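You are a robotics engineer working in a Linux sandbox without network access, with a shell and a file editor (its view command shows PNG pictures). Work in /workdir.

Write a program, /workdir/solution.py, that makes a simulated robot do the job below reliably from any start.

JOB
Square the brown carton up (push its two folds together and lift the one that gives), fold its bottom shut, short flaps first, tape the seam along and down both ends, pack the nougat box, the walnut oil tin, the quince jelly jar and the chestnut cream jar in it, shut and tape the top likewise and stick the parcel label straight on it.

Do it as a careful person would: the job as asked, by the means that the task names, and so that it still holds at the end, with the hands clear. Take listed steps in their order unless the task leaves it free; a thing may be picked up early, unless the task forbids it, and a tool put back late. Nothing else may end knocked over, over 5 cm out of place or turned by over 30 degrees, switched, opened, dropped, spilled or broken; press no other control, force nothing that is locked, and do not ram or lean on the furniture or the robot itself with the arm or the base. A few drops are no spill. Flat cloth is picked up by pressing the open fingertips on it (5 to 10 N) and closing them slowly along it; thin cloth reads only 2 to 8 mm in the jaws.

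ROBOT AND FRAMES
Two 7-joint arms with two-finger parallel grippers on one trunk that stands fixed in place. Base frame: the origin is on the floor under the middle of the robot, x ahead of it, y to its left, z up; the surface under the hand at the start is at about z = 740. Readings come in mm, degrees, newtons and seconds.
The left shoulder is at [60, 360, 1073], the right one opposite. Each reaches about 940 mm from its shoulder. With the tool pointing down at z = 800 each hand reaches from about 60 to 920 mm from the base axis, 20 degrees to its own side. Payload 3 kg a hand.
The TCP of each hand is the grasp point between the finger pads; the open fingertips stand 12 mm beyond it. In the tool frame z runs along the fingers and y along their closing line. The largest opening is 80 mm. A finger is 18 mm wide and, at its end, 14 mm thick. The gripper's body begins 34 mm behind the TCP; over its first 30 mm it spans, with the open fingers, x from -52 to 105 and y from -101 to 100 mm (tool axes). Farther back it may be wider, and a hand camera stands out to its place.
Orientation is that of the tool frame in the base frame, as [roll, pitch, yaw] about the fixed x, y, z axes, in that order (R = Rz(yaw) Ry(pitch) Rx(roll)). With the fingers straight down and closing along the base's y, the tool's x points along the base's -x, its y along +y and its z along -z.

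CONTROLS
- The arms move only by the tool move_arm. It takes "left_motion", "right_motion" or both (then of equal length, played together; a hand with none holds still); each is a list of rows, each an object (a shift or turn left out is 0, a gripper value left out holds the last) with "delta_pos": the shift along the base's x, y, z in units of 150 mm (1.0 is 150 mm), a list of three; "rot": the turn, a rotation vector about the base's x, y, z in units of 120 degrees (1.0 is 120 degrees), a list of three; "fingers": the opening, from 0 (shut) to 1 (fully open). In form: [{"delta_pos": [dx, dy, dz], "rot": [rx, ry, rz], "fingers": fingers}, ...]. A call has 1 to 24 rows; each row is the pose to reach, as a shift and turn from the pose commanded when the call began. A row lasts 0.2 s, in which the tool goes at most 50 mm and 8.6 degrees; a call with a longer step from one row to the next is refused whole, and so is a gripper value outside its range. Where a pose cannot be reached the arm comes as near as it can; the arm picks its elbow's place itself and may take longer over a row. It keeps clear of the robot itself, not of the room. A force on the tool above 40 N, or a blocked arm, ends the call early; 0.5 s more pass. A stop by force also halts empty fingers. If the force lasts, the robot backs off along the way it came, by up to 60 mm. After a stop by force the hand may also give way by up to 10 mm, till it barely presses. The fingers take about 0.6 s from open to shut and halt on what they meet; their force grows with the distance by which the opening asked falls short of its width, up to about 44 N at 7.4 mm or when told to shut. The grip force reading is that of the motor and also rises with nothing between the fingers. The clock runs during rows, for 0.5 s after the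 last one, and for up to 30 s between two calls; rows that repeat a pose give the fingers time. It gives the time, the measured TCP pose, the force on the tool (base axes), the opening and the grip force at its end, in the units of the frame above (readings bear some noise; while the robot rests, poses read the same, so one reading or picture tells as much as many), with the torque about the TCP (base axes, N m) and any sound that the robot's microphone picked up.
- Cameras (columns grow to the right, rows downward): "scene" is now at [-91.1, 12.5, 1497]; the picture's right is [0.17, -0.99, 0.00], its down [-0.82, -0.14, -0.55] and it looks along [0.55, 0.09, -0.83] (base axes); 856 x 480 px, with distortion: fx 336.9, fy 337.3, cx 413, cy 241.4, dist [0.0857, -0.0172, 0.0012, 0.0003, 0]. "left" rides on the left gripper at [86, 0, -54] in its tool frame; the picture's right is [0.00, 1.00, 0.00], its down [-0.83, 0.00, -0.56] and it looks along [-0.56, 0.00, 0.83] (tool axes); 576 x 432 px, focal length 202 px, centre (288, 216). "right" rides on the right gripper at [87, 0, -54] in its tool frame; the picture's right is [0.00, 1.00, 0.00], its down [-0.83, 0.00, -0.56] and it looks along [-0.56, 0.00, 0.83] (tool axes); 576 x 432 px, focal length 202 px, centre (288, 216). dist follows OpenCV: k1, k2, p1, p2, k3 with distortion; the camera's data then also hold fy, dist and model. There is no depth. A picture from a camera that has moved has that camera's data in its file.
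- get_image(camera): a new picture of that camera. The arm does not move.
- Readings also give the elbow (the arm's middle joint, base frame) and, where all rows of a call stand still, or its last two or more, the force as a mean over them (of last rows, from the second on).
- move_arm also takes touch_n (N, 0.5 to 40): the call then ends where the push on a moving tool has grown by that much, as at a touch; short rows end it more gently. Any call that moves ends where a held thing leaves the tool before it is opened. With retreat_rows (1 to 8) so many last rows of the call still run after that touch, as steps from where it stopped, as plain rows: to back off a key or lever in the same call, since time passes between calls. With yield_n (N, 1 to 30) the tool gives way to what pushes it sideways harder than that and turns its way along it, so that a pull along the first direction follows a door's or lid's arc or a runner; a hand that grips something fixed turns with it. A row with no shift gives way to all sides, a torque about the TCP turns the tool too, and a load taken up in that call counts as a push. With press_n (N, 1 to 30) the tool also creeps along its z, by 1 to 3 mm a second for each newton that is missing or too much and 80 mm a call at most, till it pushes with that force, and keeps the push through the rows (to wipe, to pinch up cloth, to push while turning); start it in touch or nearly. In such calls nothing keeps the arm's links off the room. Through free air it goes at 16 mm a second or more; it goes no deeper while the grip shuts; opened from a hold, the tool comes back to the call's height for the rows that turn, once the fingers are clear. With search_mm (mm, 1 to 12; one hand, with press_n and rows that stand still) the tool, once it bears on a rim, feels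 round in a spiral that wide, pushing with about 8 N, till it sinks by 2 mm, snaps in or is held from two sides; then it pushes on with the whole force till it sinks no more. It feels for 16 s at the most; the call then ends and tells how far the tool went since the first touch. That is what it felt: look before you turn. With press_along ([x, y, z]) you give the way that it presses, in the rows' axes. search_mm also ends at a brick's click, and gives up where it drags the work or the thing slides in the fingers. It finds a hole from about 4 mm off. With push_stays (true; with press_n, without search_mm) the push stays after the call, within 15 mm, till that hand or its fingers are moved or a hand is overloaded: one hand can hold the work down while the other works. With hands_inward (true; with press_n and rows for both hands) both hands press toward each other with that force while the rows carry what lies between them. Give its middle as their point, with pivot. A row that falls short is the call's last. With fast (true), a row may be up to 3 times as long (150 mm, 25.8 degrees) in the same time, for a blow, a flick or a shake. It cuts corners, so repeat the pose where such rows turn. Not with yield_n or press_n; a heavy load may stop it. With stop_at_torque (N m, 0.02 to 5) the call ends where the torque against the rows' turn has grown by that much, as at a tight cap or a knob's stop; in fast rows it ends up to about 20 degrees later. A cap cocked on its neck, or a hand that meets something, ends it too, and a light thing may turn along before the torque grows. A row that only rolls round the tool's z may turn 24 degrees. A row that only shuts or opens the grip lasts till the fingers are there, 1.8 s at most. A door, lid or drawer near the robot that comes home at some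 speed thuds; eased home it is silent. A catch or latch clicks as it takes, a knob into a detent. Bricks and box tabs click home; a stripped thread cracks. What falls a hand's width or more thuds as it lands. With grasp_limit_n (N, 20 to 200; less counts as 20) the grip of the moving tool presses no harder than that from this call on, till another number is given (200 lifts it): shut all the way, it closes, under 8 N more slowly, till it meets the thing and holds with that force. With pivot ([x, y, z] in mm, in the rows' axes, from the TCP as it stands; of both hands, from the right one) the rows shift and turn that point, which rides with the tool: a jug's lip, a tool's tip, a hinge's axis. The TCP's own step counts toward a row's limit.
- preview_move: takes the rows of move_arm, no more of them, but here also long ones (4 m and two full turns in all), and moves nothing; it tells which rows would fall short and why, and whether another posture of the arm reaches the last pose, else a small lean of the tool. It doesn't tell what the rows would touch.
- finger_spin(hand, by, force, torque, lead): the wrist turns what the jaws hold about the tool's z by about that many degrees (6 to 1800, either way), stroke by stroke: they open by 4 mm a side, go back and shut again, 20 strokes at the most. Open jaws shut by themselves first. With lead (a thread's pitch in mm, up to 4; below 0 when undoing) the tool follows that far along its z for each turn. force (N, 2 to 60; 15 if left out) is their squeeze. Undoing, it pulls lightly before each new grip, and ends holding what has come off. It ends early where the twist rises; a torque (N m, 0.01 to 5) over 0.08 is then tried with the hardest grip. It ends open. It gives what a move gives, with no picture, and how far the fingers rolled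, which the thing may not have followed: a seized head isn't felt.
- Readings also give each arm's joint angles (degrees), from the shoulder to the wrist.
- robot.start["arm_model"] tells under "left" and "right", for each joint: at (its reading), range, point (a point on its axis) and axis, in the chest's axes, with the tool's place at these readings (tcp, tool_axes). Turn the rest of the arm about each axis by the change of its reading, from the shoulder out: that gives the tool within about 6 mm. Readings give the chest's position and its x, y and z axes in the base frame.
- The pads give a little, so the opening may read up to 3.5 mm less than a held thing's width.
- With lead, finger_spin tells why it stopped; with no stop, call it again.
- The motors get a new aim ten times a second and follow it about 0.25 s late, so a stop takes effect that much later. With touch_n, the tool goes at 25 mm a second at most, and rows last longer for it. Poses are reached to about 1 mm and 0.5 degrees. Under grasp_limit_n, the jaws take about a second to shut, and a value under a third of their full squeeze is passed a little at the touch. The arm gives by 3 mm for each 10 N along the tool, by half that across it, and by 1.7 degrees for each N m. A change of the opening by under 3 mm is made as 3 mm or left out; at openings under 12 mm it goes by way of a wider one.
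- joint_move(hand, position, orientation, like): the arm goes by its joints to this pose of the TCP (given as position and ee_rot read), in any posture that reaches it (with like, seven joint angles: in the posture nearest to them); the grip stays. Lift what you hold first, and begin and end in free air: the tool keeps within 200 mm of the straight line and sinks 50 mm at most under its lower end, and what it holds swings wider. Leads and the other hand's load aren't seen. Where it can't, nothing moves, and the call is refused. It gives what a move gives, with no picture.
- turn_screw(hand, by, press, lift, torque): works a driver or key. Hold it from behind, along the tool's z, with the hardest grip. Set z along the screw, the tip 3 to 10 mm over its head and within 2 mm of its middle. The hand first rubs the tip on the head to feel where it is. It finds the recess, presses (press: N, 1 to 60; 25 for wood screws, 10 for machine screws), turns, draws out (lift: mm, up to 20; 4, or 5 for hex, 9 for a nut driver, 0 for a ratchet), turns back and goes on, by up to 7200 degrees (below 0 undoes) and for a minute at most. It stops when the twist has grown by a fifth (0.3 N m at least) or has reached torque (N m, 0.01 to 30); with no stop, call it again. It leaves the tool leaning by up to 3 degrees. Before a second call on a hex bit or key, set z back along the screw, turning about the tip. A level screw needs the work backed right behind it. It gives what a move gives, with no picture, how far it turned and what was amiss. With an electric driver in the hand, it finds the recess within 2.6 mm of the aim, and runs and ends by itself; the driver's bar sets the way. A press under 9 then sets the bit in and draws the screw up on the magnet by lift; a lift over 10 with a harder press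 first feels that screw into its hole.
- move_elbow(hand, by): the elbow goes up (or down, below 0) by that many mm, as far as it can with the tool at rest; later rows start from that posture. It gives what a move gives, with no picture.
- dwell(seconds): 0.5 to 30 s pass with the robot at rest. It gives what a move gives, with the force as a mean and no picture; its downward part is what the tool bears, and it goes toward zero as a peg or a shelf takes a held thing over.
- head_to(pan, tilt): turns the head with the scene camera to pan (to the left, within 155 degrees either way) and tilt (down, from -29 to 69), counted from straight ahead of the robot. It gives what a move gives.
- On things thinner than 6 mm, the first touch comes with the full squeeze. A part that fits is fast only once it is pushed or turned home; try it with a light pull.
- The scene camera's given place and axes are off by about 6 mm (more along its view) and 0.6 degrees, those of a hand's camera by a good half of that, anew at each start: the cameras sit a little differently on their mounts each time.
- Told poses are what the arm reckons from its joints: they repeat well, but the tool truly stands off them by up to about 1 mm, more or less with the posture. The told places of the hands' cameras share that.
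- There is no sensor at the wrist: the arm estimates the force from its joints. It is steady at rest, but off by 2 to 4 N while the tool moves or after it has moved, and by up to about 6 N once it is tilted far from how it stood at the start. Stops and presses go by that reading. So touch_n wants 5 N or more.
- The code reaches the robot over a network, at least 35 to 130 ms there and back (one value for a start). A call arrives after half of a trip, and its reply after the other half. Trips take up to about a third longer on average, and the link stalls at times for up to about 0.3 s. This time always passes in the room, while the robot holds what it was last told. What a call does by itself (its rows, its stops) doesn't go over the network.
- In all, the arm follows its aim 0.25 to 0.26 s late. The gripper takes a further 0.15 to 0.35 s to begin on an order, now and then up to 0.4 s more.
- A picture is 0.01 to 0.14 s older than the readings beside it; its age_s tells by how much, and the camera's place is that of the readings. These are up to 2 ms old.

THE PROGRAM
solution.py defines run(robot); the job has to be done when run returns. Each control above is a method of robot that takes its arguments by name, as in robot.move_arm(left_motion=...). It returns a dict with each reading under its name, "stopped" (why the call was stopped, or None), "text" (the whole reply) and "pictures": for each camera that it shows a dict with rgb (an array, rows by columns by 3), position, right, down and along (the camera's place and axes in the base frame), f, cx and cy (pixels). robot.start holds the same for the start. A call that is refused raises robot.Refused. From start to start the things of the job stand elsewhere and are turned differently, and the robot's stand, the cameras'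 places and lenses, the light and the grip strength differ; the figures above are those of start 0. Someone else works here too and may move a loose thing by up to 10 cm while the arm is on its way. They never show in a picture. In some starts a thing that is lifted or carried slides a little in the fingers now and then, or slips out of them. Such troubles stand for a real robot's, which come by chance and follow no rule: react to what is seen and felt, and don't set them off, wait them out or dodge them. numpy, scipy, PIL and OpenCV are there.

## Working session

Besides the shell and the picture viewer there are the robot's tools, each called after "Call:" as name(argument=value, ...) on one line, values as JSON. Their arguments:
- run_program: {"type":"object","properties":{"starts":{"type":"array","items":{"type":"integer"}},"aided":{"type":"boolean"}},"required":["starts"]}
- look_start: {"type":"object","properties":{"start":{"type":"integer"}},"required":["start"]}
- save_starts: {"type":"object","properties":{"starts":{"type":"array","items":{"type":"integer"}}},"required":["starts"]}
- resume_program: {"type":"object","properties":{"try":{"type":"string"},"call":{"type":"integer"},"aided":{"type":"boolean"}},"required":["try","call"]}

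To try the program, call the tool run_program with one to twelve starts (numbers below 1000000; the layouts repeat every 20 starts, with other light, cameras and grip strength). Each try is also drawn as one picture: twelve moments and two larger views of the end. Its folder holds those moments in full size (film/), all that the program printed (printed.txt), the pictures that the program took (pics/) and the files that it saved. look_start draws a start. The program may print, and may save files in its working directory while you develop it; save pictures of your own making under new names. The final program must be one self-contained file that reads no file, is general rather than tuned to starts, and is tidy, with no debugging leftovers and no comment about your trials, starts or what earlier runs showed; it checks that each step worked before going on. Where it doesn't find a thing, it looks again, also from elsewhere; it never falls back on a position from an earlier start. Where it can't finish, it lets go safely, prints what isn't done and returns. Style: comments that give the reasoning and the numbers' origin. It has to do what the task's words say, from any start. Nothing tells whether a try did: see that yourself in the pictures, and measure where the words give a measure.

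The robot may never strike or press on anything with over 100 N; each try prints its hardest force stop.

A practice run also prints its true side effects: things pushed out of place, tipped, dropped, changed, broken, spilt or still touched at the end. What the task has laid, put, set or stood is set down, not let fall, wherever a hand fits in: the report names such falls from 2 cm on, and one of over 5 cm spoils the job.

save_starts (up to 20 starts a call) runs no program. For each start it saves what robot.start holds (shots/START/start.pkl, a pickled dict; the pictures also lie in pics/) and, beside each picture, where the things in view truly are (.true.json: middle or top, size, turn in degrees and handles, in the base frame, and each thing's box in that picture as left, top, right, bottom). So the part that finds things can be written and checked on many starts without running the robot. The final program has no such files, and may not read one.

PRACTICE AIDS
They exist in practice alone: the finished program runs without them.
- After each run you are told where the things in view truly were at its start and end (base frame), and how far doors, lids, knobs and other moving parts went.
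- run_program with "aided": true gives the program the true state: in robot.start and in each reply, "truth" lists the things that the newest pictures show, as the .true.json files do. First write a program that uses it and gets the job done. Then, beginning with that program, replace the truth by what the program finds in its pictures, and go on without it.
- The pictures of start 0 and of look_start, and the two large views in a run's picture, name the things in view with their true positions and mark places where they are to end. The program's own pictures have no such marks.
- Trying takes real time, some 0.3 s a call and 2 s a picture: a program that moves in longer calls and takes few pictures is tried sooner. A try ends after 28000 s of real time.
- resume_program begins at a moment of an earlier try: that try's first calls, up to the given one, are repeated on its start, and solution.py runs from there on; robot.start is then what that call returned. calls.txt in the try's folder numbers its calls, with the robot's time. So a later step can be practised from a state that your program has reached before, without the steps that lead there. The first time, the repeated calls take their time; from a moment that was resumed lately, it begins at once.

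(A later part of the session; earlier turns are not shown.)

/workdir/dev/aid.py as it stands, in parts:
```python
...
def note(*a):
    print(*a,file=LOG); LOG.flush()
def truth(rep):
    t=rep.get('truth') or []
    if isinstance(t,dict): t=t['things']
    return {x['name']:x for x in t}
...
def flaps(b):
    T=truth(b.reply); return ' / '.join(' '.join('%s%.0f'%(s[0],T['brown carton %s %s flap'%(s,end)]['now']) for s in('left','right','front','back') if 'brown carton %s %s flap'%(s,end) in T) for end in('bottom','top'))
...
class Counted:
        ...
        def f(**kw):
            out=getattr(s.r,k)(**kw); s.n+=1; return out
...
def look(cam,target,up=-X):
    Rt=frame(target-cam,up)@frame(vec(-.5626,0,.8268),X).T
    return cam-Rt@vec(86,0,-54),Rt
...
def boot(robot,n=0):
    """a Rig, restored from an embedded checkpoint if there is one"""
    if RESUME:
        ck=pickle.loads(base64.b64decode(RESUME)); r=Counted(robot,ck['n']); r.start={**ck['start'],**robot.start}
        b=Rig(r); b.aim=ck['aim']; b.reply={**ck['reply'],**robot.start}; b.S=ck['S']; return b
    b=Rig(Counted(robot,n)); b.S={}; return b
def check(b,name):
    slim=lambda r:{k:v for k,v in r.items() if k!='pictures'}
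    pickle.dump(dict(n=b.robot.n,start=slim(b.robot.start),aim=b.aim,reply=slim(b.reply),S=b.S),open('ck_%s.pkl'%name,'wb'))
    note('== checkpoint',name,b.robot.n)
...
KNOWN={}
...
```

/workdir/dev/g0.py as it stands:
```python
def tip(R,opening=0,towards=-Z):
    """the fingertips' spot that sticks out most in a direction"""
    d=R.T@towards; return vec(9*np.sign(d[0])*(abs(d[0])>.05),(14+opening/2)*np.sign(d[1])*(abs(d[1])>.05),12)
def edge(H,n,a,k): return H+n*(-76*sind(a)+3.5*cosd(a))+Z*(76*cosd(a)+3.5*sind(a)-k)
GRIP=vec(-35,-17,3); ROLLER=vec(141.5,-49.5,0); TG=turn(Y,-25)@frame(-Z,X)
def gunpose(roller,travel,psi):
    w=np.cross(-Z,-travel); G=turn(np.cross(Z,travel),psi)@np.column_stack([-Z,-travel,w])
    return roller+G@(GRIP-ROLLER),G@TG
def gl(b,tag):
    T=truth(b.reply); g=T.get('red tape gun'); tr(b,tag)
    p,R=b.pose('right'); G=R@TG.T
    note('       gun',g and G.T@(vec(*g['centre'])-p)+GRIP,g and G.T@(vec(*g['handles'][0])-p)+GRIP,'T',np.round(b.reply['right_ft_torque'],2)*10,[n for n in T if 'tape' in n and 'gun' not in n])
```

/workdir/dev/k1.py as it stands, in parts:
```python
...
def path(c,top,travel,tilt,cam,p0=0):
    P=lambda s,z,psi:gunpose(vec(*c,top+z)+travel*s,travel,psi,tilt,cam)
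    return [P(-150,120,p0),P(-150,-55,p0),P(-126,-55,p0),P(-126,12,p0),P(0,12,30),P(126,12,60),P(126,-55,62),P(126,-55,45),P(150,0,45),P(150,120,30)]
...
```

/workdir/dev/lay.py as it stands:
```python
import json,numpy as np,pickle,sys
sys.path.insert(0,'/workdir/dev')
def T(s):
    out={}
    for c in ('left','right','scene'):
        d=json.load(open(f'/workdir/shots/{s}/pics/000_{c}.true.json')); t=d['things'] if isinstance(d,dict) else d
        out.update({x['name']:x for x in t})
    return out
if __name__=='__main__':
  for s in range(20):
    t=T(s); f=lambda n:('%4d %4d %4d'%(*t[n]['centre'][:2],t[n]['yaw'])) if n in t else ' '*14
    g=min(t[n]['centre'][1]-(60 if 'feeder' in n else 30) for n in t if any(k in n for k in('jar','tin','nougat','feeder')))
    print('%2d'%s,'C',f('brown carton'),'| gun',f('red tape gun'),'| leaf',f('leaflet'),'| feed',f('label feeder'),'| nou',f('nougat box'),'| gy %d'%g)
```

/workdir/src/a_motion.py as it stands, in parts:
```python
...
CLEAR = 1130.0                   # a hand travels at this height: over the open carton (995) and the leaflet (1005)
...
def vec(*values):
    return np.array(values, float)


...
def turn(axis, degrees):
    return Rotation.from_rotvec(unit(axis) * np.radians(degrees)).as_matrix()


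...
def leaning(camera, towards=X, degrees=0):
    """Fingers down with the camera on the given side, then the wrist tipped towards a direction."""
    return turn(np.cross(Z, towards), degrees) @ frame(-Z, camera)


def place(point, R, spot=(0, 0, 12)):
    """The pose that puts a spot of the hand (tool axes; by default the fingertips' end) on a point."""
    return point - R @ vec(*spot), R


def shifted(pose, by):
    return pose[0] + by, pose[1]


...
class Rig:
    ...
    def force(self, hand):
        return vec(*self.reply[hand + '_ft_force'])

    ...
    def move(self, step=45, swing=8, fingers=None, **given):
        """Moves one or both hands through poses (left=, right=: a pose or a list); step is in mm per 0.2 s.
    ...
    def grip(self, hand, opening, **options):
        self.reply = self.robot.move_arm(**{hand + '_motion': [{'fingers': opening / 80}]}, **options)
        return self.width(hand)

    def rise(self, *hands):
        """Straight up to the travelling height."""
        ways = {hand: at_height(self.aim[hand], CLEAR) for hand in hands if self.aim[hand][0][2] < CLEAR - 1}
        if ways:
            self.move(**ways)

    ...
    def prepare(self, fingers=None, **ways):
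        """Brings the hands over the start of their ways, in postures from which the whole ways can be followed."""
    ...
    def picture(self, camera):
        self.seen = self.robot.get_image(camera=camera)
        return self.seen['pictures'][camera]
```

```bash
cd /workdir; python3 dev/lay.py; python3 - <<'E'
import sys; sys.path.insert(0,'dev')
from lay import T
for k,v in T(6).items(): print(k,{a:b for a,b in v.items() if a not in('name',)})
E
```

```text
 0 C  420  -57  -92 | gun  402 -414   13 | leaf  712 -142  -91 | feed  506  142  -79 | nou  260  105 -107 | gy 72
 1 C  409 -202  -98 | gun  401 -617   13 | leaf  663 -262 -104 | feed  484  137  -78 | nou  369  122   90 | gy -45
 2 C                | gun  475 -437   16 | leaf  814 -179  -87 | feed  601  149  -75 | nou  454  354   41 | gy 89
 3 C  559 -110 -111 | gun                | leaf                | feed  672  131 -115 | nou  510  194  128 | gy 28
 4 C  385  -75  -90 | gun                | leaf  734 -150  -90 | feed  531  160  -90 | nou  411  174  -61 | gy 49
 5 C  389 -236  -78 | gun                | leaf  717 -340  -93 | feed  577   32  -68 | nou  380   33  178 | gy -93
 6 C  485 -125  -90 | gun  514 -526   10 | leaf  834 -200  -90 | feed  631  110  -90 | nou  549  222  -14 | gy -1
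 7 C  421 -110  -64 | gun                | leaf  792 -160  -83 | feed  587  139  -82 | nou  330  257  119 | gy 50
 8 C  558 -106  -74 | gun                | leaf  867 -241  -81 | feed  625  121  -93 | nou  417  208   -9 | gy -18
 9 C  535 -125  -90 | gun                | leaf                | feed  681  110  -90 | nou  557  164  108 | gy 19
10 C                | gun  411 -544   11 | leaf                | feed  573  132 -101 | nou  280  222 -166 | gy -41
11 C  425 -163  -66 | gun                | leaf  791 -169  -87 | feed  576   76  -84 | nou  551  262   19 | gy 16
12 C  356  -67  -91 | gun                | leaf  806   18  -94 | feed  431  171  -95 | nou  301  184   35 | gy 111
13 C  505 -144  -99 | gun                | leaf                | feed  635  194  -77 | nou  505   42  -88 | gy 12
14 C                | gun                | leaf  734 -250  -90 | feed  531   60  -90 | nou  349   55   97 | gy 0
15 C  488 -181  -96 | gun                | leaf                | feed  680   37  -65 | nou  538   51  -99 | gy -29
16 C  385  -75  -90 | gun                | leaf  734 -150  -90 | feed  531  160  -90 | nou  395  267   75 | gy 80
17 C  525  -28  -81 | gun                | leaf  793 -116  -88 | feed                | nou  374  145  -99 | gy 115
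18 C  535 -176  -71 | gun                | leaf                | feed  698  105  -90 | nou  608  236 -176 | gy 0
19 C  682 -180  -85 | gun                | leaf                | feed  774  144  -97 | nou  628  192 -124 | gy -41
brown carton {'centre': [485.0, -125.0, 742.0], 'size': [220.0, 101.0, 4.0], 'yaw': -90.0, 'tilt': 0, 'foot_top_z': [740.0, 743.0]}
nougat box {'centre': [549.0, 222.0, 757.0], 'size': [85.0, 45.0, 34.0], 'yaw': -14.0, 'tilt': 0, 'foot_top_z': [740.0, 774.0], 'box': [297, 205, 329, 241]}
brown carton inside {'top': [440.0, -125.0, 818.0], 'size': [208.0, 138.0], 'yaw': -90.0}
walnut oil tin {'centre': [487.0, 105.0, 773.0], 'size': [52.0, 36.0, 67.0], 'yaw': -118.0, 'tilt': 0, 'foot_top_z': [740.0, 807.0], 'box': [345, 223, 372, 253]}
quince jelly jar {'centre': [373.0, 29.0, 771.0], 'size': [52.0, 52.0, 62.0], 'yaw': -16.0, 'tilt': 0, 'foot_top_z': [740.0, 802.0], 'box': [379, 261, 404, 293]}
chestnut cream jar {'centre': [436.0, 193.0, 771.0], 'size': [52.0, 52.0, 62.0], 'yaw': 61.0, 'tilt': 0, 'foot_top_z': [740.0, 802.0], 'box': [307, 241, 333, 273]}
parcel label {'centre': [593.0, 110.0, 815.0], 'size': [60.0, 90.0, 0.0], 'yaw': -90.0, 'tilt': 0, 'foot_top_z': [814.0, 816.0], 'box': [343, 180, 369, 208]}
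brown carton back top flap {'centre': [574.0, -275.0, 751.0], 'handles': [[604.0, -275.0, 751.0]], 'moves': 'turns', 'axis': [0.0, 1.0, 0.0], 'pivot': [536.0, -275.0, 751.0], 'now': 0.0, 'shut_open': [90.0, 0.0], 'box': [465, 199, 553, 223]}
brown carton back wall {'centre': [485.0, -275.0, 751.0], 'moves': 'turns', 'axis': [-1.0, 0.0, 0.0], 'pivot': [485.0, -385.0, 749.0], 'now': 178.0, 'shut_open': [90.0, 0.0], 'box': [467, 220, 567, 257]}
label feeder {'centre': [631.0, 110.0, 777.0], 'size': [120.0, 118.0, 75.0], 'yaw': -90.0, 'tilt': 0, 'foot_top_z': [740.0, 815.0], 'box': [332, 166, 383, 217]}
leaflet {'centre': [834.0, -200.0, 873.0], 'size': [420.0, 193.0, 265.0], 'yaw': -90.0, 'tilt': 0, 'foot_top_z': [740.0, 1005.0], 'box': [392, 50, 554, 174]}
brown carton front top flap {'centre': [574.0, -125.0, 742.0], 'handles': [[604.0, -125.0, 742.0]], 'moves': 'turns', 'axis': [0.0, -1.0, 0.0], 'pivot': [536.0, -125.0, 742.0], 'now': 0.0, 'shut_open': [90.0, 0.0], 'box': [410, 204, 469, 225]}
brown carton left top flap {'centre': [570.0, -90.0, 748.0], 'handles': [[600.0, -90.0, 748.0]], 'moves': 'turns', 'axis': [0.0, 1.0, -0.03], 'pivot': [532.0, -90.0, 748.0], 'now': 0.0, 'shut_open': [90.0, 0.0], 'box': [408, 203, 466, 228]}
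brown carton back bottom flap {'centre': [396.0, -275.0, 751.0], 'handles': [[366.0, -311.0, 751.0]], 'moves': 'turns', 'axis': [0.0, -1.0, 0.0], 'pivot': [434.0, -275.0, 751.0], 'now': 0.0, 'shut_open': [90.0, 0.0], 'box': [474, 253, 575, 285]}
brown carton left wall {'centre': [485.0, -90.0, 748.0], 'moves': 'turns', 'axis': [-1.0, 0.0, 0.0], 'pivot': [485.0, -165.0, 749.0], 'now': 2.0, 'shut_open': [90.0, 0.0], 'box': [408, 225, 473, 260]}
red tape gun {'centre': [514.0, -526.0, 769.0], 'size': [307.0, 125.0, 58.0], 'yaw': 10.0, 'tilt': 0, 'foot_top_z': [740.0, 798.0], 'handles': [[425.0, -559.0, 769.0]], 'box': [580, 166, 670, 275]}
```

View /workdir/start0/pics/000_scene.png

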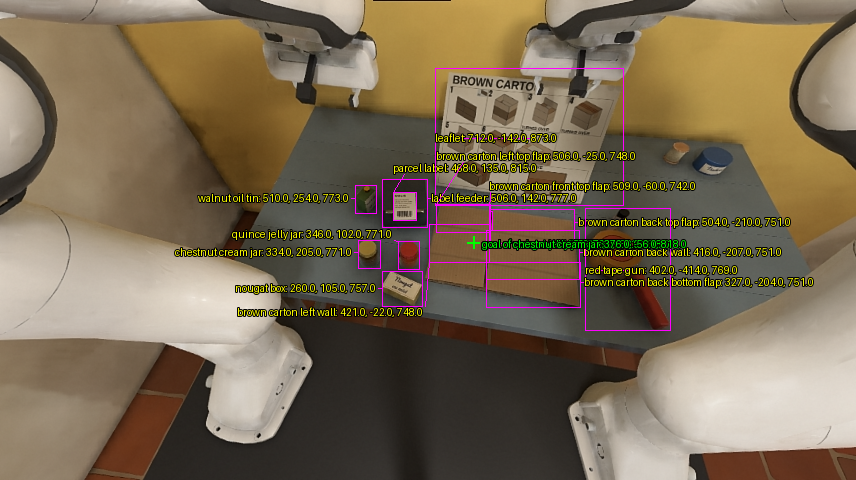

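```bash
cd /workdir; for n in 040 041 044 047; do echo "### $n"; f=$(ls runs/${n}_*/solution.py); awk '/^def run/{p=1} /^RESUME=b/{p=0} p' $f; cat runs/${n}_*/log.txt | cut -c1-150; done; echo; sed -n 1,200p dev/e13.py | tail -25
```

```text
### 040
def run(robot):
    b=boot(robot)
    c=vec(495,-242.5,866); u=turn(Z,-84)@X; d=turn(Z,71.4)@u
    def fold(hand,side,top):
        n=unit(np.cross(d,Z))*side     # outward
        H=c+u*side*110+Z*47
        R=leaning(-d,d,20)
        def P(a,k): 
            n_a=unit(n+(u*side-n)*min(a/30,1))
            return place(H+n_a*(-76*sind(a)+3.5*cosd(a)-3)+Z*(76*cosd(a)+3.5*sind(a)-k)-d*10,R,(-9,0,12))
        way=[P(0,-15)]+[P(a,np.interp(a,[0,20,40],[2,2,0])) for a in range(0,top+1,5)]
        b.prepare(fingers=0,**{hand:way}); b.move(**{hand:way[0]}); tr(b,'pre')
        b.move(**{hand:way[1]},step=3); tr(b,'touch')
        for i in range(2,len(way),3):
            b.move(**{hand:way[i:i+3]},step=4); tr(b,'a%d'%(5*(i+1)))
        b.picture('scene')
        b.move(**{hand:way[:9:-1]},step=8); b.rise(hand); tr(b,'off')
    b.prepare(left=[(vec(450,200,CLEAR),leaning(-X))])
    fold('right',1,105)
    b.picture('scene'); check(b,'one')

plan left 24 [-64. -69.  57. 130.  53.  99. -23.]
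swing left [-61. -65.  58. 130.  50.  96. -21.] None
plan right 24 [-23. -10.  21. 118.   7.  91.   8.]
swing right [-20. -10.  18. 118.   7.  91.   9.] None
pre #91 th71 l-0 r-0 f0 b0 / r-0 b0 [ 495.  -242.5  866. ] (-84.0, 90) L [-0. -0. -1.] R [-0.  1.  2.]
touch #92 th71 l-0 r0 f0 b0 / r-0 b0 [ 495.  -242.5  866. ] (-84.0, 90) L [ 1.  0. -2.] R [-1. -0.  6.]
a15 #93 th76 l-0 r11 f0 b-0 / r-0 b0 [ 495. -237.  866.] (-84.0, 90) L [ 1.  1. -2.] R [-0. -2.  7.]
a30 #94 th80 l-0 r22 f0 b-1 / r-0 b-0 [ 491.  -231.5  866. ] (-84.0, 90) L [ 1.  0. -2.] R [ 2. -2. 11.]
a45 #95 th81 l-0 r38 f0 b-4 / r-0 f6 [ 489.5 -231.5  866.5] (-84.0, 90) L [ 1.  0. -2.] R [ 2.  2. 11.]
a60 #96 th86 l-0 r57 f0 b-2 / r-0 f3 [ 502.5 -235.   869. ] (-89.0, 90) L [ 2.  0. -3.] R [0. 2. 6.]
a75 #97 th87 l-0 r73 f0 b-2 / r-0 f2 [ 507.  -237.5  868. ] (-91.0, 90) L [ 2. -0. -3.] R [-1.  2.  5.]
a90 #98 th87 l-0 r88 f0 b-2 / r-0 f1 [ 507. -239.  866.] (-91.0, 90) L [ 0.  1. -2.] R [-0. -1.  3.]
a105 #99 th87 l-0 r105 f0 b-2 / r-0 f1 [ 508. -239.  866.] (-91.0, 90) L [ 1.  1. -2.] R [-1. -0.  5.]
off #102 th87 l-0 r54 f0 b-2 / r-0 f1 [ 508.5 -240.   866. ] (-91.0, 90) L [-0.  0. -0.] R [1. 2. 1.]
== checkpoint one 103
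### 041
def run(robot):
    b=boot(robot)
    c=vec(508.5,-240,866); u=turn(Z,-91)@X; v=np.cross(Z,u)
    def edge(H,n,a,k): return H+n*(-76*sind(a)+3.5*cosd(a))+Z*(76*cosd(a)+3.5*sind(a)-k)
    def play(hand,way,tag):
        b.move(**{hand:way[0]}); b.move(**{hand:way[1]},step=3); tr(b,'touch')
        for i in range(2,len(way),6):
            b.move(**{hand:way[i:i+6]},step=4); tr(b,tag+'%d'%(5*(i+4)))
    K=lambda a:np.interp(a,[0,15,30],[1.5,1.5,0])
    R=leaning(-v,v,20)
    way=[place(edge(c-u*110+Z*47,-u,a,k)+u*3+v*10,R,(-9,0,12)) for a,k in [(0,-15)]+[(a,K(a)) for a in range(0,106,5)]]
    b.move(right=at_height(way[0],CLEAR)); play('right',way,'l')
    b.move(right=way[:9:-1],step=8)
    hold=place(c+v*15+Z*50.5,R,(-9,0,12))
    b.move(right=shifted(hold,Z*75),fingers=80); tr(b,'over')
    b.move(right=hold,step=5); tr(b,'held'); check(b,'held')
    out=unit(-u-v); RL=leaning(out,out,30)
    way=[place(edge(c-u*75-v*75+Z*51,-v,a,k)-v*np.interp(a,[30,90],[0,22]),RL,(-9,0,12)) for a,k in [(0,-15)]+[(a,K(a)) for a in range(0,91,5)]]
    b.prepare(fingers=0,left=way); play('left',way,'f'); b.picture('scene'); check(b,'front')
    b.rise('right'); tr(b,'R off')
    b.move(left=way[:6:-1],step=8); b.rise('left'); tr(b,'L off'); b.picture('scene')
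    check(b,'three')

touch #106 th87 l-0 r54 f0 b-2 / l0 b1 [ 507.5 -240.   867. ] (-91.0, 90) L [ 0.  0. -1.] R [-2. -1.  5.]
l30 #107 th88 l24 r54 f0 b-2 / l0 f0 b2 [ 508.5 -246.5  866. ] (-91.0, 90) L [ 0. -0. -1.] R [-2.  0.  7.]
l60 #108 th88 l57 r54 f0 b-2 / l0 b2 [ 509.5 -244.5  868. ] (-91.0, 90) L [ 1. -0. -2.] R [-0. -1.  7.]
l90 #109 th87 l88 r54 f0 b-4 / l-0 b2 [ 509.5 -241.5  866.5] (-91.0, 90) L [ 1.  0. -2.] R [-0.  1.  5.]
l120 #110 th87 l103 r69 f0 b-5 / l-0 b2 [ 510.5 -240.5  866. ] (-92.0, 90) L [ 1.  0. -2.] R [-1. -1.  6.]
over #112 th87 l52 r54 f0 b-2 / f0 b2 [ 512.5 -241.5  866. ] (-91.0, 90) L [-0.  1. -1.] R [ 0. -0.  1.]
held #113 th90 l87 r87 f-0 b-5 / l-0 f0 b2 [ 514.  -247.5  866.5] (-91.0, 90) L [-1. -1. -1.] R [-1.  2.  5.]
== checkpoint held 113
plan left 7 [ 55.  -1.   1. 121.  -9.  30.  16.]
### 044
def run(robot):
    b=boot(robot)
    c=vec(517,-247,866); u=turn(Z,-91)@X; v=np.cross(Z,u)
    K=lambda a:np.interp(a,[0,15,30],[1.5,1.5,0])
    R=leaning(-v,v,12)
    way=[place(edge(c+u*20+v*75+Z*51,v,a,k)+v*np.interp(a,[0,30,90],[0,3,14]),R) for a,k in [(0,-15)]+[(a,K(a)) for a in range(0,89,4)]]
    b.move(right=at_height(way[0],CLEAR),fingers=0); b.move(right=way[0]); b.move(right=way[1],step=3); tr(b,'touch')
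    b.move(right=way[2:12],step=4); tr(b); b.move(right=way[12:],step=4); tr(b,'back')
    b.move(right=way[:8:-1],step=8); b.rise('right'); tr(b,'off'); check(b,'four'); assert truth(b.reply)['brown carton back bottom flap']['now']>30
    c,u,_=walls(b); v=np.cross(Z,u)
    g=vec(575,-715,769); G=turn(Z,10)
    pick=(g+G@GRIP,G@TG)
    b.prepare(fingers=60,right=[pick]); b.move(right=shifted(pick,Z*40)); b.move(right=pick,step=10); b.picture('right')
    note(b.grip('right',0)); b.move(right=shifted(pick,Z*30),step=8); gl(b,'lift'); b.rise('right')
    P=lambda s,z,psi:gunpose(c+Z*(54.5+z)-u*s,-u,psi)
    way=[P(-170,80,0),P(-150,-55,0),P(-126,-55,0),P(-126,12,0),P(0,12,30),P(126,12,60),P(126,-55,62),P(126,-55,45),P(150,0,45),P(150,120,30)]
    b.prepare(left=[(vec(450,300,CLEAR),leaning(-X))])
    b.prepare(right=way); gl(b,'over'); b.move(right=way[0])
    RL=leaning(u,-u,30); hold=place(c-u*70+Z*54.5,RL,tip(RL))
    b.prepare(fingers=60,left=[shifted(hold,-u*150+Z*80),hold]); b.move(left=shifted(hold,Z*70)); b.move(left=shifted(hold,Z*3),step=8); tr(b,'hold')
    b.move(left=shifted(hold,-Z*3),step=2); tr(b,'hold')
    b.move(right=way[1],step=20); gl(b,'beside'); b.S.update(c=c,u=u); check(b,'ready'); b.picture('scene'); b.picture('left')

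touch #129 th90 l87 r86 f45 b-1 / l-0 r0 b1 [ 517.5 -247.   866.5] (-91.0, 90) L [ 1.  2. -1.] R [-2.  2.  5.]
 #130 th90 l87 r86 f45 b32 / r0 f-0 b2 [ 515. -247.  866.] (-91.0, 90) L [ 1.  2. -0.] R [-0.  1. 15.]
back #131 th90 l90 r90 f45 b88 / r0 f-0 b8 [ 528.  -247.   868.5] (-91.0, 92) L [ 1.  1. -0.] R [-1.  2.  6.]
off #133 th90 l86 r86 f45 b44 / l-0 b1 [ 515. -247.  866.] (-91.0, 90) L [ 1.  1. -1.] R [-1.  2. -0.]
== checkpoint four 133
### 047
def run(robot):
    b=boot(robot)
    c=vec(515,-247,866); u=turn(Z,-91)@X; v=np.cross(Z,u)
    g=vec(575,-715,769); G=turn(Z,10)
    pick=(g+G@GRIP,G@TG)
    b.prepare(fingers=60,right=[pick]); b.move(right=shifted(pick,Z*40)); b.move(right=pick,step=10); b.picture('right')
    note(b.grip('right',0)); b.move(right=shifted(pick,Z*30),step=8); gl(b,'lift'); b.move(right=at_height(pick,1000),step=20); gl(b,'risen'); b.rise('right')
    P=lambda s,z,psi:gunpose(c+Z*(54.5+z)-u*s,-u,psi)
    way=[P(-170,80,0),P(-150,-55,0),P(-126,-55,0),P(-126,12,0),P(0,12,30),P(126,12,60),P(126,-55,62),P(126,-55,45),P(150,0,45),P(150,120,30)]
    b.prepare(left=[(vec(450,300,CLEAR),leaning(-X))])
    b.prepare(right=way); gl(b,'over'); b.move(right=way[0])
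    RL=leaning(u,-u,30); hold=place(c-u*70+Z*54.5,RL,tip(RL))
    b.prepare(fingers=60,left=[shifted(hold,-u*150+Z*80),hold]); b.move(left=shifted(hold,Z*70)); b.move(left=shifted(hold,Z*3),step=8); tr(b,'hold')
    b.move(left=shifted(hold,-Z*1),step=2); tr(b,'hold')
    b.move(right=way[1],step=20); gl(b,'beside'); b.S.update(c=c,u=u); check(b,'ready')
    p,R=b.pose('right'); G=R@TG.T; g=truth(b.reply)['red tape gun']; w0,w1=[(G.T@(vec(*x)-p)+GRIP)[2] for x in(g['centre'],g['handles'][0])]; off=w0+(w0-w1)*141.5/93; note('off',off)
    P=lambda s,z,psi:gunpose(c+Z*(54.5+z)-u*s+v*off,-u,psi)
    b.move(left=shifted(b.aim['left'],-Z*4),step=2); tr(b,'hold')
    b.move(right=P(-135,-55,0)); b.picture('right')
    b.move(right=P(-118,-55,0),step=2,touch_n=5); gl(b,'touch')
    s=-(b.aim['right'][0]-P(0,-55,0)[0])@u; note('s',s)
    b.move(right=P(s+2,-55,0)); gl(b,'press')
    for z in (-35,-15,0):
        b.move(right=P(s+2,z,0),step=4); gl(b,'z%d'%z); note('      ',b.reply['text'].split('\n')[0][:150])
    b.picture('right')
    r=-(s+2)-113.5
    b.move(right=[P(-113.5-r*cosd(a),r*sind(a),0) for a in (30,60,90)],step=3); gl(b,'corner')
    for x in (-100,-80,-60):
        b.move(right=P(x,10,0),step=4); gl(b,'x%d'%x)
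    check(b,'ontop'); b.picture('right'); b.picture('scene'); b.picture('left')

plan right -2 [-44.   2.   2. 113.  25.  52. 115.]
swing right [-38.   1.  -4. 113.  25.  52. 114.] None
22.1
lift #140 th90 l86 r86 f45 b44 / l-0 [ 515. -247.  866.] (-91.0, 90) L [ 0.  1. -1.] R [-0.  2. -4.]
       gun [ 0.4 -0.1 -0.1] [-93.  -17.2  -0.4] T [-2.3  2.3 -1.1] []
risen #141 th90 l86 r86 f45 b44 / l-0 f0 [ 515. -247.  866.] (-91.0, 90) L [2. 2. 0.] R [-1.  0. -3.]
       gun [ 0.3 -0.5 -0.4] [-93.1 -17.5   0.2] T [-1.6  2.4  1.1] []
plan left 24 [  5. -29.   3. 139.   2.  70.   7.]
swing left [  6. -30.   2. 139.   2.  70.   7.] None
plan right 21 [  41.  -60.  -59.  153. -105.   20.   61.]
swing right [  40.  -58.  -58.  153. -105.   18.   63.] None
over #145 th90 l86 r86 f45 b44 /  [ 515. -247.  866.] (-91.0, 90) L [ 2.  1. -3.] R [-2.  1. -3.]
       gun [-0.   0.  -3.2] [-92.9 -16.7   3.7] T [ 0.7 -1.   0.7] []
plan left 13 [ 32.  -1.   3. 117.  32.  51. 106.]
swing left [ 26.  -1.   8. 117.  32.  51. 106.] None
hold #150 th90 l89 r89 f78 b78 / l-0 f0 [ 515. -247.  866.] (-91.0, 90) L [-1.  1.  9.] R [-1.  2. -4.]
hold #151 th90 l89 r89 f83 b82 / l-0 f0 [ 515. -247.  866.] (-91.0, 90) L [ 2.  3. 10.] R [-1.  2. -4.]
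beside #152 th90 l89 r89 f83 b83 / l-0 f0 [ 515. -247.  866.] (-91.0, 90) L [3. 2. 9.] R [-1. -0. -4.]
       gun [ 0.2  0.4 -3.4] [-92.8 -17.3   3.9] T [ 0.6 -1.4  1.3] []
== checkpoint ready 152
off -14.510266916311775
hold #153 th90 l90 r90 f87 b87 / l-0 f0 [ 515. -247.  866.] (-91.0, 90) L [ 0.  3. 11.] R [-0.  0. -4.]
touch #156 th90 l90 r90 f88 b88 / l-0 f0 [ 515.5 -247.   866. ] (-91.0, 90) L [-0.  3. 10.] R [-2. -4. -4.]
       gun [-0.2  0.3 -3.4] [-92.7 -18.    4. ] T [-6.6 -1.  -0.3] []
s -118.00000000000001
press #157 th90 l90 r90 f88 b88 / l-0 f0 [ 515.5 -247.   866. ] (-91.0, 90) L [-0.  3. 10.] R [-1. -5. -3.]
       gun [ 0.   0.8 -2.9] [-92.5 -17.5   3.4] T [-7.1 -1.1  0.1] []
z-35 #158 th90 l90 r90 f88 b88 / l-0 f0 [ 515. -247.  866.] (-91.0, 90) L [ 0.  3. 10.] R [-2. -4. -3.] heard: rip
       gun [-0.2  1.  -2.9] [-92.8 -18.3   3.5] T [-6.3  0.3 -0.4] []
       t: 315.0
z-15 #159 th90 l90 r90 f88 b88 / l-0 f0 [ 515. -247.  866.] (-91.0, 90) L [1. 3. 9.] R [-1. -6. -3.]
       gun [-0.1  1.4 -3.8] [-92.5 -18.4   3.7] T [-4.2 -0.1  2. ] []
       t: 316.6
z0 #160 th90 l90 r90 f88 b88 / l-0 f0 [ 515. -247.  866.] (-91.0, 90) L [ 2.  3. 10.] R [-2. -2. -3.] heard: rip
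       gun [-0.4  1.6 -2.9] [-92.8 -18.6   3.4] T [-5.1 -2.2  1. ] []
       t: 318.0
corner #162 th90 l90 r90 f88 b88 / l-0 f0 [ 515. -247.  866.] (-91.0, 90) L [ 2.  3. 10.] R [-2. -2. -1.] heard: rip
       gun [-0.2  1.8 -2.7] [-92.5 -18.5   3.7] T [-4.8 -2.4  0.9] []
x-100 #163 th90 l90 r90 f88 b88 / l-0 f0 [ 515. -247.  866.] (-91.0, 90) L [ 1.  3. 10.] R [-1. -5.  0.]
       gun [-0.9  2.5 -3.2] [-92.6 -19.7   3.1] T [-8.5 -0.2  0.5] []
x-80 #164 th90 l90 r90 f89 b89 / l-0 f0 [ 515. -247.  866.] (-91.0, 90) L [1. 3. 9.] R [-1. -6.  3.]
       gun [-1.   5.1 -3. ] [-91.1 -25.6   3.2] T [-10.5  -1.6   0.8] []
x-60 #165 th90 l90 r90 f90 b90 / l-0 f1 [ 514.5 -247.   866. ] (-91.0, 90) L [1. 4. 8.] R [-1. -7.  5.]
       gun [-2.   8.7 -3.7] [-88.8 -30.5   2.2] T [-11.8  -4.3   0. ] []
== checkpoint ontop 165

        b.go(left=left(t),right=side(t),step=4,turn=3)
    tr(b,'top %.1f'%th(b))
    for t in (50,40,30,20,12):
        b.go(left=left(t,-1),right=side(t,-1),step=6,turn=3); log('ease',t,th(b))
    b.go(right=up(side(12),u*20+Z*70),step=15); tr(b,'rest %.1f'%th(b))
    b.go(right=up(right(10,-4),Z*70),fingers={'right':W})
    b.go(right=right(10,-4),step=6); tr(b,'notch %.1f'%th(b))
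    for t in (10,20,30,40,50,60,70,78):
        b.go(left=left(t,-1),right=right(t),step=4,turn=3)
        if t in(10,40,78): tr(b,'arc %d %.1f'%(t,th(b)))
    if th(b)<60: return
    b.go(left=up(left(78),-u*10),step=5);tr(b,'left off %.1f'%th(b))
    b.go(left=up(left(78),-u*10+Z*200))
    b.go(left=up(left(0),-u*150+Z*250))
    for t in (85,92,100,110,120,130):
        b.go(right=right(t),step=4);tr(b,'arc %d %.1f'%(t,th(b)))
    b.pic('scene')
    for t in (120,110,100,90,80,70):
        b.go(right=right(t,0,-1),step=5);tr(b,'back %d %.1f'%(t,th(b)))
        if t==100:
            b.go(right=right(t,0,6),step=2);tr(b,'lifted %d %.1f'%(t,th(b)))
        if t<=100: b.go(right=right(t,0,6),step=2);log('   ',th(b))
    b.go(right=up(right(70),u*40+Z*100));tr(b,'off %.1f'%th(b))
    b.last=robot.dwell(seconds=10);tr(b,'dwell %.1f'%th(b))
    b.pic('scene')
```

```bash
cd /workdir; cat > dev/p1.py <<'E'
def tp(b,tag,name=None):
    T=truth(b.reply); f=T.get('brown carton'); g=T.get(name)
    note(tag,'#%d'%b.robot.n,flaps(b).split('/')[1],f and (f['centre'],f['yaw'],f['tilt']),g and (g['centre'],g['yaw'],g['tilt']),'L',b.force('left').round(),'R',b.force('right').round(),[k for k in b.reply['text'].split('\n') if 'hear' in k])
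def where(b):
    T=truth(b.robot.get_image(camera='scene')); KNOWN.update(T); f=T['brown carton']; u=turn(Z,f['yaw'])@X
    c=vec(*f['centre'])-np.cross(Z,u)*76.8; c[2]=740; return c,u
def run(robot):
    b=boot(robot)
    c,u=vec(506.5,-246.5,740),turn(Z,-91)@X; v=np.cross(Z,u)
    R=leaning(u,u,35); p=place(c+u*113.5+Z*30,R,(-9,0,12))
    way=[shifted(p,u*25+Z*50),shifted(p,u*10),shifted(p,-u*75),shifted(p,-u*40+Z*40),shifted(p,u*40+Z*150)]
    b.prepare(left=[(vec(450,200,CLEAR),leaning(-X))])
    b.prepare(fingers=80,right=[shifted(way[0],u*60+Z*100)]+way); b.move(right=[shifted(way[0],u*60+Z*100)]+way[:2]); b.move(right=way[2],step=12); b.move(right=way[3:]); 
    b.prepare(right=[(vec(450,-600,CLEAR),leaning(-X))])
    c,u=where(b); note(c,u); u=-u; v=np.cross(Z,u); b.S.update(c=c,u=u); check(b,'pushed')
    def pack(name,g,along,w,top,depth,lam,off,slot,cam,floor,drop):
        R=leaning(along,-along,lam); pick=(vec(*g[:2],top-depth+12)+along*off,R)
        Rp=leaning(cam,-cam,lam); put=(slot+cam*off+Z*(floor-740+pick[0][2]-740+drop),Rp)
        b.prepare(fingers=w+22,left=[shifted(pick,Z*50),pick]); b.move(left=shifted(pick,Z*50)); b.move(left=pick,step=10); tp(b,'at',name)
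        note('w',b.grip('left',0,grasp_limit_n=20)); b.move(left=shifted(pick,Z*70),step=15); tp(b,'lift',name)
        b.prepare(left=[shifted(put,Z*150),put]); b.move(left=shifted(put,Z*150)); tp(b,'over',name)
        for z in (60,30,15,5,0): b.move(left=shifted(put,Z*z),step=10); tp(b,'z%d'%z,name)
        b.picture('scene')
        b.grip('left',w+14); tp(b,'open',name); b.move(left=shifted(put,Z*150),step=15); tp(b,'out',name); b.picture('left'); check(b,name.split()[0])
    pack('nougat box',(549,222),turn(Z,-14)@X,45,774,14,12,22,c-v*28,v,744,4)
    pack('walnut oil tin',(487,105),turn(Z,-118)@X,36,807,30,15,0,c+v*45,v,744,3)
    pack('quince jelly jar',(373,29),-X,52,802,14,0,0,c-u*56,u,748,8)
    pack('chestnut cream jar',(436,193),-X,52,802,14,0,0,c+u*56,-u,748,8)
    b.rise('left'); b.picture('scene')
E
dev/rs 60 splayed src/a_motion.py dev/aid.py dev/g0.py dev/p1.py
```

```text
060_start6 call 288
```

Call:
resume_program(try="060_start6", call=288, aided=true)

```text
start 6: the program crashed; ended at 635 s after 53 calls; force stops 0; side effects: none; picture: runs/061_start6/film.png
truly, at the start (base frame, mm): brown carton middle [485.0, -125.0, 742.0], turned -90.0 degrees; nougat box middle [549.0, 222.0, 757.0], turned -14.0 degrees; brown carton inside top [440.0, -125.0, 818.0], turned -90.0 degrees; walnut oil tin middle [487.0, 105.0, 773.0], turned -118.0 degrees; quince jelly jar middle [373.0, 29.0, 771.0], turned -16.0 degrees; chestnut cream jar middle [436.0, 193.0, 771.0], turned 61.0 degrees; parcel label middle [593.0, 110.0, 815.0], turned -90.0 degrees; brown carton back top flap middle [574.0, -275.0, 751.0], turned to 0.0 degrees (shut 90.0, open 0.0); brown carton back wall middle [485.0, -275.0, 751.0], turned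 to 178.0 degrees (shut 90.0, open 0.0); label feeder middle [631.0, 110.0, 777.0], turned -90.0 degrees; leaflet middle [834.0, -200.0, 873.0], turned -90.0 degrees; brown carton front top flap middle [574.0, -125.0, 742.0], turned to 0.0 degrees (shut 90.0, open 0.0); brown carton left top flap middle [570.0, -90.0, 748.0], turned to 0.0 degrees (shut 90.0, open 0.0); brown carton back bottom flap middle [396.0, -275.0, 751.0], turned to 0.0 degrees (shut 90.0, open 0.0); brown carton left wall middle [485.0, -90.0, 748.0], turned to 2.0 degrees (shut 90.0, open 0.0); red tape gun middle [514.0, -526.0, 769.0], turned 10.0 degrees
truly, at the end (base frame, mm): brown carton middle [437.0, -168.0, 792.0], turned 86.0 degrees; nougat box middle [484.0, -171.0, 761.0], turned -4.0 degrees; brown carton inside top [514.0, -173.0, 748.0], turned 86.0 degrees; walnut oil tin middle [412.0, 92.0, 773.0], turned -118.0 degrees; quince jelly jar middle [373.0, 29.0, 771.0], turned -15.0 degrees; chestnut cream jar middle [436.0, 193.0, 771.0], turned 61.0 degrees; parcel label middle [593.0, 110.0, 815.0], turned -90.0 degrees; brown carton right top flap middle [521.0, -61.0, 877.0], turned to -0.2 degrees (shut 90.0, open 0.0); brown carton right wall middle [521.0, -62.0, 793.0], turned to 90.1 degrees (shut 90.0, open 0.0); brown carton front top flap middle [406.0, -166.0, 865.0], turned to -54.0 degrees (shut 90.0, open 0.0); brown carton right bottom flap middle [518.0, -100.0, 746.0], turned to 89.7 degrees (shut 90.0, open 0.0); brown carton front bottom flap middle [475.0, -170.0, 742.0], turned to 89.9 degrees (shut 90.0, open 0.0); label feeder middle [631.0, 110.0, 777.0], turned -90.0 degrees; brown carton back bottom flap middle [552.0, -176.0, 742.0], turned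 to 89.9 degrees (shut 90.0, open 0.0); brown carton back wall middle [590.0, -179.0, 793.0], turned to 89.9 degrees (shut 90.0, open 0.0); brown carton back top flap middle [618.0, -180.0, 869.0], turned to -47.9 degrees (shut 90.0, open 0.0)
truly, parts that move: brown carton back top flap turns from 90 (shut) to 0 (open) degrees: 0 at the start, -96.6 to 0.9 on the way, -47.9 at the end; brown carton back wall turns from 90 (shut) to 0 (open) degrees: 178 at the start, 89.9 to 178 on the way, 89.9 at the end; brown carton front top flap turns from 90 (shut) to 0 (open) degrees: 0 at the start, -101.1 to 1.3 on the way, -54 at the end; brown carton left top flap turns from 90 (shut) to 0 (open) degrees: 0 at the start, 0 to 0 on the way, -0 at the end; brown carton back bottom flap turns from 90 (shut) to 0 (open) degrees: 0 at the start, 0 to 89.9 on the way, 89.9 at the end; brown carton left wall turns from 90 (shut) to 0 (open) degrees: 2 at the start, 2 to 90.1 on the way, 90.1 at the end; brown carton right top flap turns from 90 (shut) to 0 (open) degrees: 0 at the start, -1 to 0.4 on the way, -0.2 at the end; brown carton right wall turns from 90 (shut) to 0 (open) degrees: 90.1 at the start, 90.1 to 90.1 on the way, 90.1 at the end
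Traceback (most recent call last):
  File "solution.py", line 374, in run
    pack('quince jelly jar',(373,29),-X,52,802,14,0,0,c-u*56,u,748,8)
    ~~~~^^^^^^^^^^^^^^^^^^^^^^^^^^^^^^^^^^^^^^^^^^^^^^^^^^^^^^^^^^^^^
  File "solution.py", line 367, in pack
    note('w',b.grip('left',0,grasp_limit_n=20)); b.move(left=shifted(pick,Z*70),step=15); tp(b,'lift',name)
                                                 ~~~~~~^^^^^^^^^^^^^^^^^^^^^^^^^^^^^^^^^
  File "solution.py", line 214, in move
    raise Trouble(stop)
<run_path>.Trouble: stopped in row 5 (left hand): the held thing left the tool; the commanded pose is now the measured one
```

```bash
cd /workdir; dev/show 3 0.7 9
```

```text
plan left 24 [ 28. -24.  -5. 135.  -2.  69.  24.]
swing left [ 27. -25.  -4. 135.  -2.  69.  24.] None
plan right 14 [ -27.  -11.    1.  123.   32.   85. -123.]
swing right [ -26.  -11.    1.  123.   32.   85. -123.] None
plan right 24 [-32. -18.   1. 129.   0.  69. -32.]
swing right [-34. -18.   2. 129.   1.  69. -32.] None
[ 506.8 -168.3  740. ] [0. 1. 0.]
== checkpoint pushed 297
plan left 17 [  14.  -12.    1.  126.   -0.   53. -178.]
swing left [  17.  -12.   -1.  126.   -1.   53. -178.] None
at #301  r-0 b-48 ([430.0, -167.0, 792.0], 89.0, 90) ([549.0, 222.0, 757.0], -14.0, 0) L [-2. -1. 14.] R [-1. -0.  0.] []
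w 43.5
lift #303  r-0 b-48 ([430.0, -167.0, 792.0], 89.0, 90) ([548.0, 222.0, 819.0], -14.0, 4) L [-2. -2. -3.] R [-1. -1.  1.] []
plan left 16 [  51.   19.    2.   86.  -11.   67. -125.]
swing left [  51.   19.    2.   86.  -11.   68. -125.] None
over #306  l-0 r-0 f-50 b-48 ([430.0, -167.0, 792.0], 89.0, 90) ([479.0, -167.0, 909.0], -1.0, 4) L [ 0.  2. -1.] R [0. 1. 0.] []
z60 #307  l-0 r-0 f-50 b-48 ([430.0, -167.0, 792.0], 89.0, 90) ([478.0, -168.0, 818.0], -1.0, 4) L [ 3.  2. -2.] R [ 1.  2. -0.] []
z30 #308  f-50 b-48 ([430.0, -167.0, 792.0], 89.0, 90) ([479.0, -168.0, 788.0], -1.0, 4) L [-0. -0. -3.] R [ 1.  2. -0.] []
z15 #309  f-50 b-48 ([430.0, -167.0, 792.0], 89.0, 90) ([479.0, -168.0, 773.0], -1.0, 4) L [ 1.  0. -1.] R [ 1.  1. -0.] []
z5 #310  f-50 b-48 ([430.0, -167.0, 792.0], 89.0, 90) ([478.0, -168.0, 763.0], -1.0, 3) L [ 2.  2. -1.] R [1. 2. 0.] []
z0 #311  f-50 b-48 ([430.0, -167.0, 792.0], 89.0, 90) ([478.0, -168.0, 761.0], -1.0, 0) L [1. 2. 2.] R [1. 2. 1.] []
open #313  l-0 f-50 b-48 ([430.0, -167.0, 792.0], 89.0, 90) None L [-0.  2.  0.] R [1. 2. 0.] []
out #314  l-0 r-0 f-50 b-48 ([430.0, -167.0, 792.0], 89.0, 90) None L [-0.  0. -2.] R [1. 1. 1.] []
== checkpoint nougat 315
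plan left 24 [ 23. -11.   3. 122.  17.  70.  81.]
swing left [ 23. -11.   3. 122.  16.  70.  82.] None
at #320  r-0 f-50 b-48 ([430.0, -167.0, 792.0], 89.0, 90) ([412.0, 92.0, 773.0], -118.0, 0) L [ 0.  1. -0.] R [0. 1. 0.] []
w 0.0
lift #322  r-0 f-50 b-48 ([430.0, -167.0, 792.0], 89.0, 90) ([412.0, 92.0, 773.0], -118.0, 0) L [-1.  1. -2.] R [0. 0. 1.] []
plan left 18 [  50.   25.   -1.   79.  -12.   67. -128.]
swing left [  50.   25.   -1.   79.  -12.   67. -128.] None
over #325  l-0 r-0 f-50 b-48 ([430.0, -167.0, 792.0], 89.0, 90) ([412.0, 92.0, 773.0], -118.0, 0) L [ 1.  1. -1.] R [-1.  2.  2.] []
z60 #326  l-0 r-0 b-48 ([430.0, -167.0, 792.0], 89.0, 90) ([412.0, 92.0, 773.0], -118.0, 0) L [-0.  2. -0.] R [-1.  2.  2.] []
z30 #327  l-0 b-48 ([430.0, -167.0, 792.0], 89.0, 90) ([412.0, 92.0, 773.0], -118.0, 0) L [ 1.  2. -0.] R [-1.  2.  2.] []
z15 #328  l-0 b-50 ([431.0, -167.0, 793.0], 89.0, 90) ([412.0, 92.0, 773.0], -118.0, 0) L [0. 1. 1.] R [-1.  2.  2.] []
z5 #329  l-0 b-58 ([431.0, -167.0, 793.0], 89.0, 90) ([412.0, 92.0, 773.0], -118.0, 0) L [ 0. -0.  2.] R [-0.  2.  2.] []
z0 #330  l-0 b-62 ([431.0, -167.0, 793.0], 89.0, 90) ([412.0, 92.0, 773.0], -118.0, 0) L [0. 1. 2.] R [-0.  2.  2.] []
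open #332  l-0 b-62 ([431.0, -167.0, 793.0], 89.0, 90) ([412.0, 92.0, 773.0], -118.0, 0) L [-1.  1. -0.] R [-0.  2.  2.] []
out #333  l-0 r-0 f-50 b-48 ([431.0, -167.0, 792.0], 89.0, 90) ([412.0, 92.0, 773.0], -118.0, 0) L [ 0.  0. -2.] R [0. 1. 2.] []
== checkpoint walnut 334
plan left 24 [ 53. -18.  -6. 129.  -2.  69.  48.]
swing left [ 52. -18.  -5. 129.  -2.  69.  48.] None
at #339  r-0 f-98 ([437.0, -168.0, 792.0], 87.0, 90) ([373.0, 29.0, 771.0], -16.0, 0) L [-0.  1.  4.] R [0. 2. 1.] []
w 43.5
```

View /workdir/v/a.jpg

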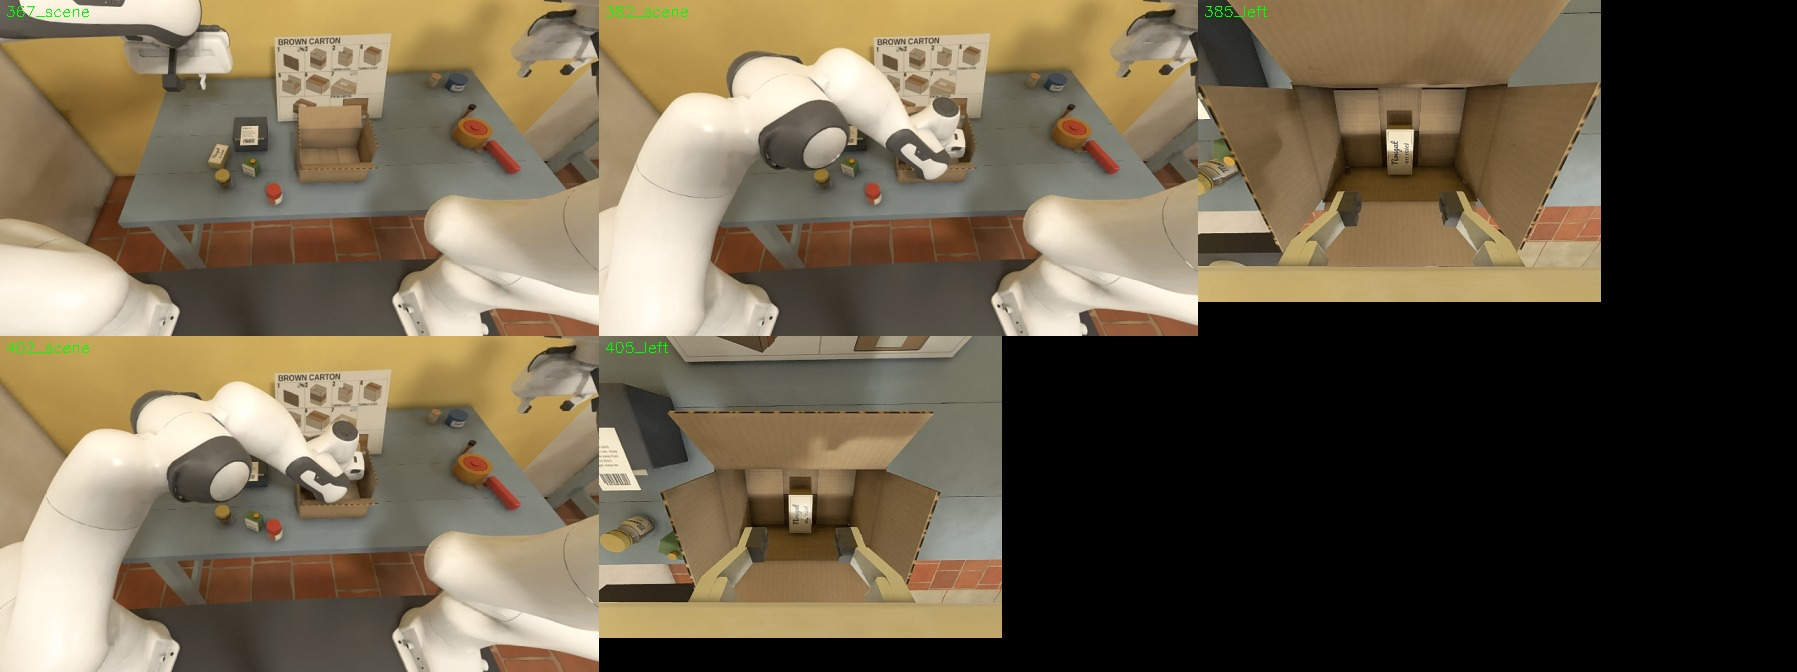

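```bash
cd /workdir; cat > dev/p2.py <<'E'
def tp(b,tag,name=None):
    T=truth(b.reply); f=T.get('brown carton'); g=T.get(name)
    note(tag,'#%d'%b.robot.n,flaps(b).split('/')[1],f and (f['centre'],f['yaw'],f['tilt']),g and (g['centre'],g['yaw'],g['tilt']),'L',b.force('left').round(),[k for k in b.reply['text'].split('\n') if 'hear' in k])
def run(robot):
    b=boot(robot)
    c,u=b.S['c'],b.S['u']; v=np.cross(Z,u)
    lk=look(vec(300,170,850),vec(400,80,775),up=-Z)
    lk=look(vec(300,150,860),vec(400,80,775),up=Z)
    try:
        b.prepare(fingers=80,left=[lk]); b.move(left=lk); b.picture('left')
    except Exception as e: note(e)
    def pack(name,g,along,w,top,depth,lam,off,slot,cam,floor,drop,force):
        R=leaning(along,-along,lam); pick=(vec(*g[:2],top-depth+12)+along*off,R)
        Rp=leaning(cam,-cam,lam); put=(slot+cam*off+Z*(floor-740+pick[0][2]-740+drop),Rp)
        b.prepare(fingers=w+22,left=[shifted(pick,Z*50),pick]); b.move(left=shifted(pick,Z*50)); b.picture('left'); b.move(left=pick,step=10); tp(b,'at',name)
        note('w',b.grip('left',0,grasp_limit_n=force)); b.move(left=shifted(pick,Z*70),step=15); tp(b,'lift',name)
        b.prepare(left=[shifted(put,Z*150),put]); b.move(left=shifted(put,Z*150)); tp(b,'over',name)
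        for z in (30,15,8,4,0): b.move(left=shifted(put,Z*z),step=10); tp(b,'z%d'%z,name)
        b.grip('left',w+14); tp(b,'open',name); b.move(left=shifted(put,Z*150),step=15); tp(b,'out',name); b.picture('left'); check(b,name.split()[0])
    pack('chestnut cream jar',(436,193),X,52,802,14,0,0,c+u*56,-u,748,6,200)
    pack('walnut oil tin',(412,92),turn(Z,-118+180)@X,36,807,32,15,0,c+v*45,v,744,3,30)
    pack('quince jelly jar',(373,29),Y,52,802,14,0,0,c-u*56,u,748,6,200)
    b.rise('left'); b.picture('scene')
E
dev/rs 61 walnut src/a_motion.py dev/aid.py dev/g0.py dev/p2.py
```

```text
061_start6 call 334
```

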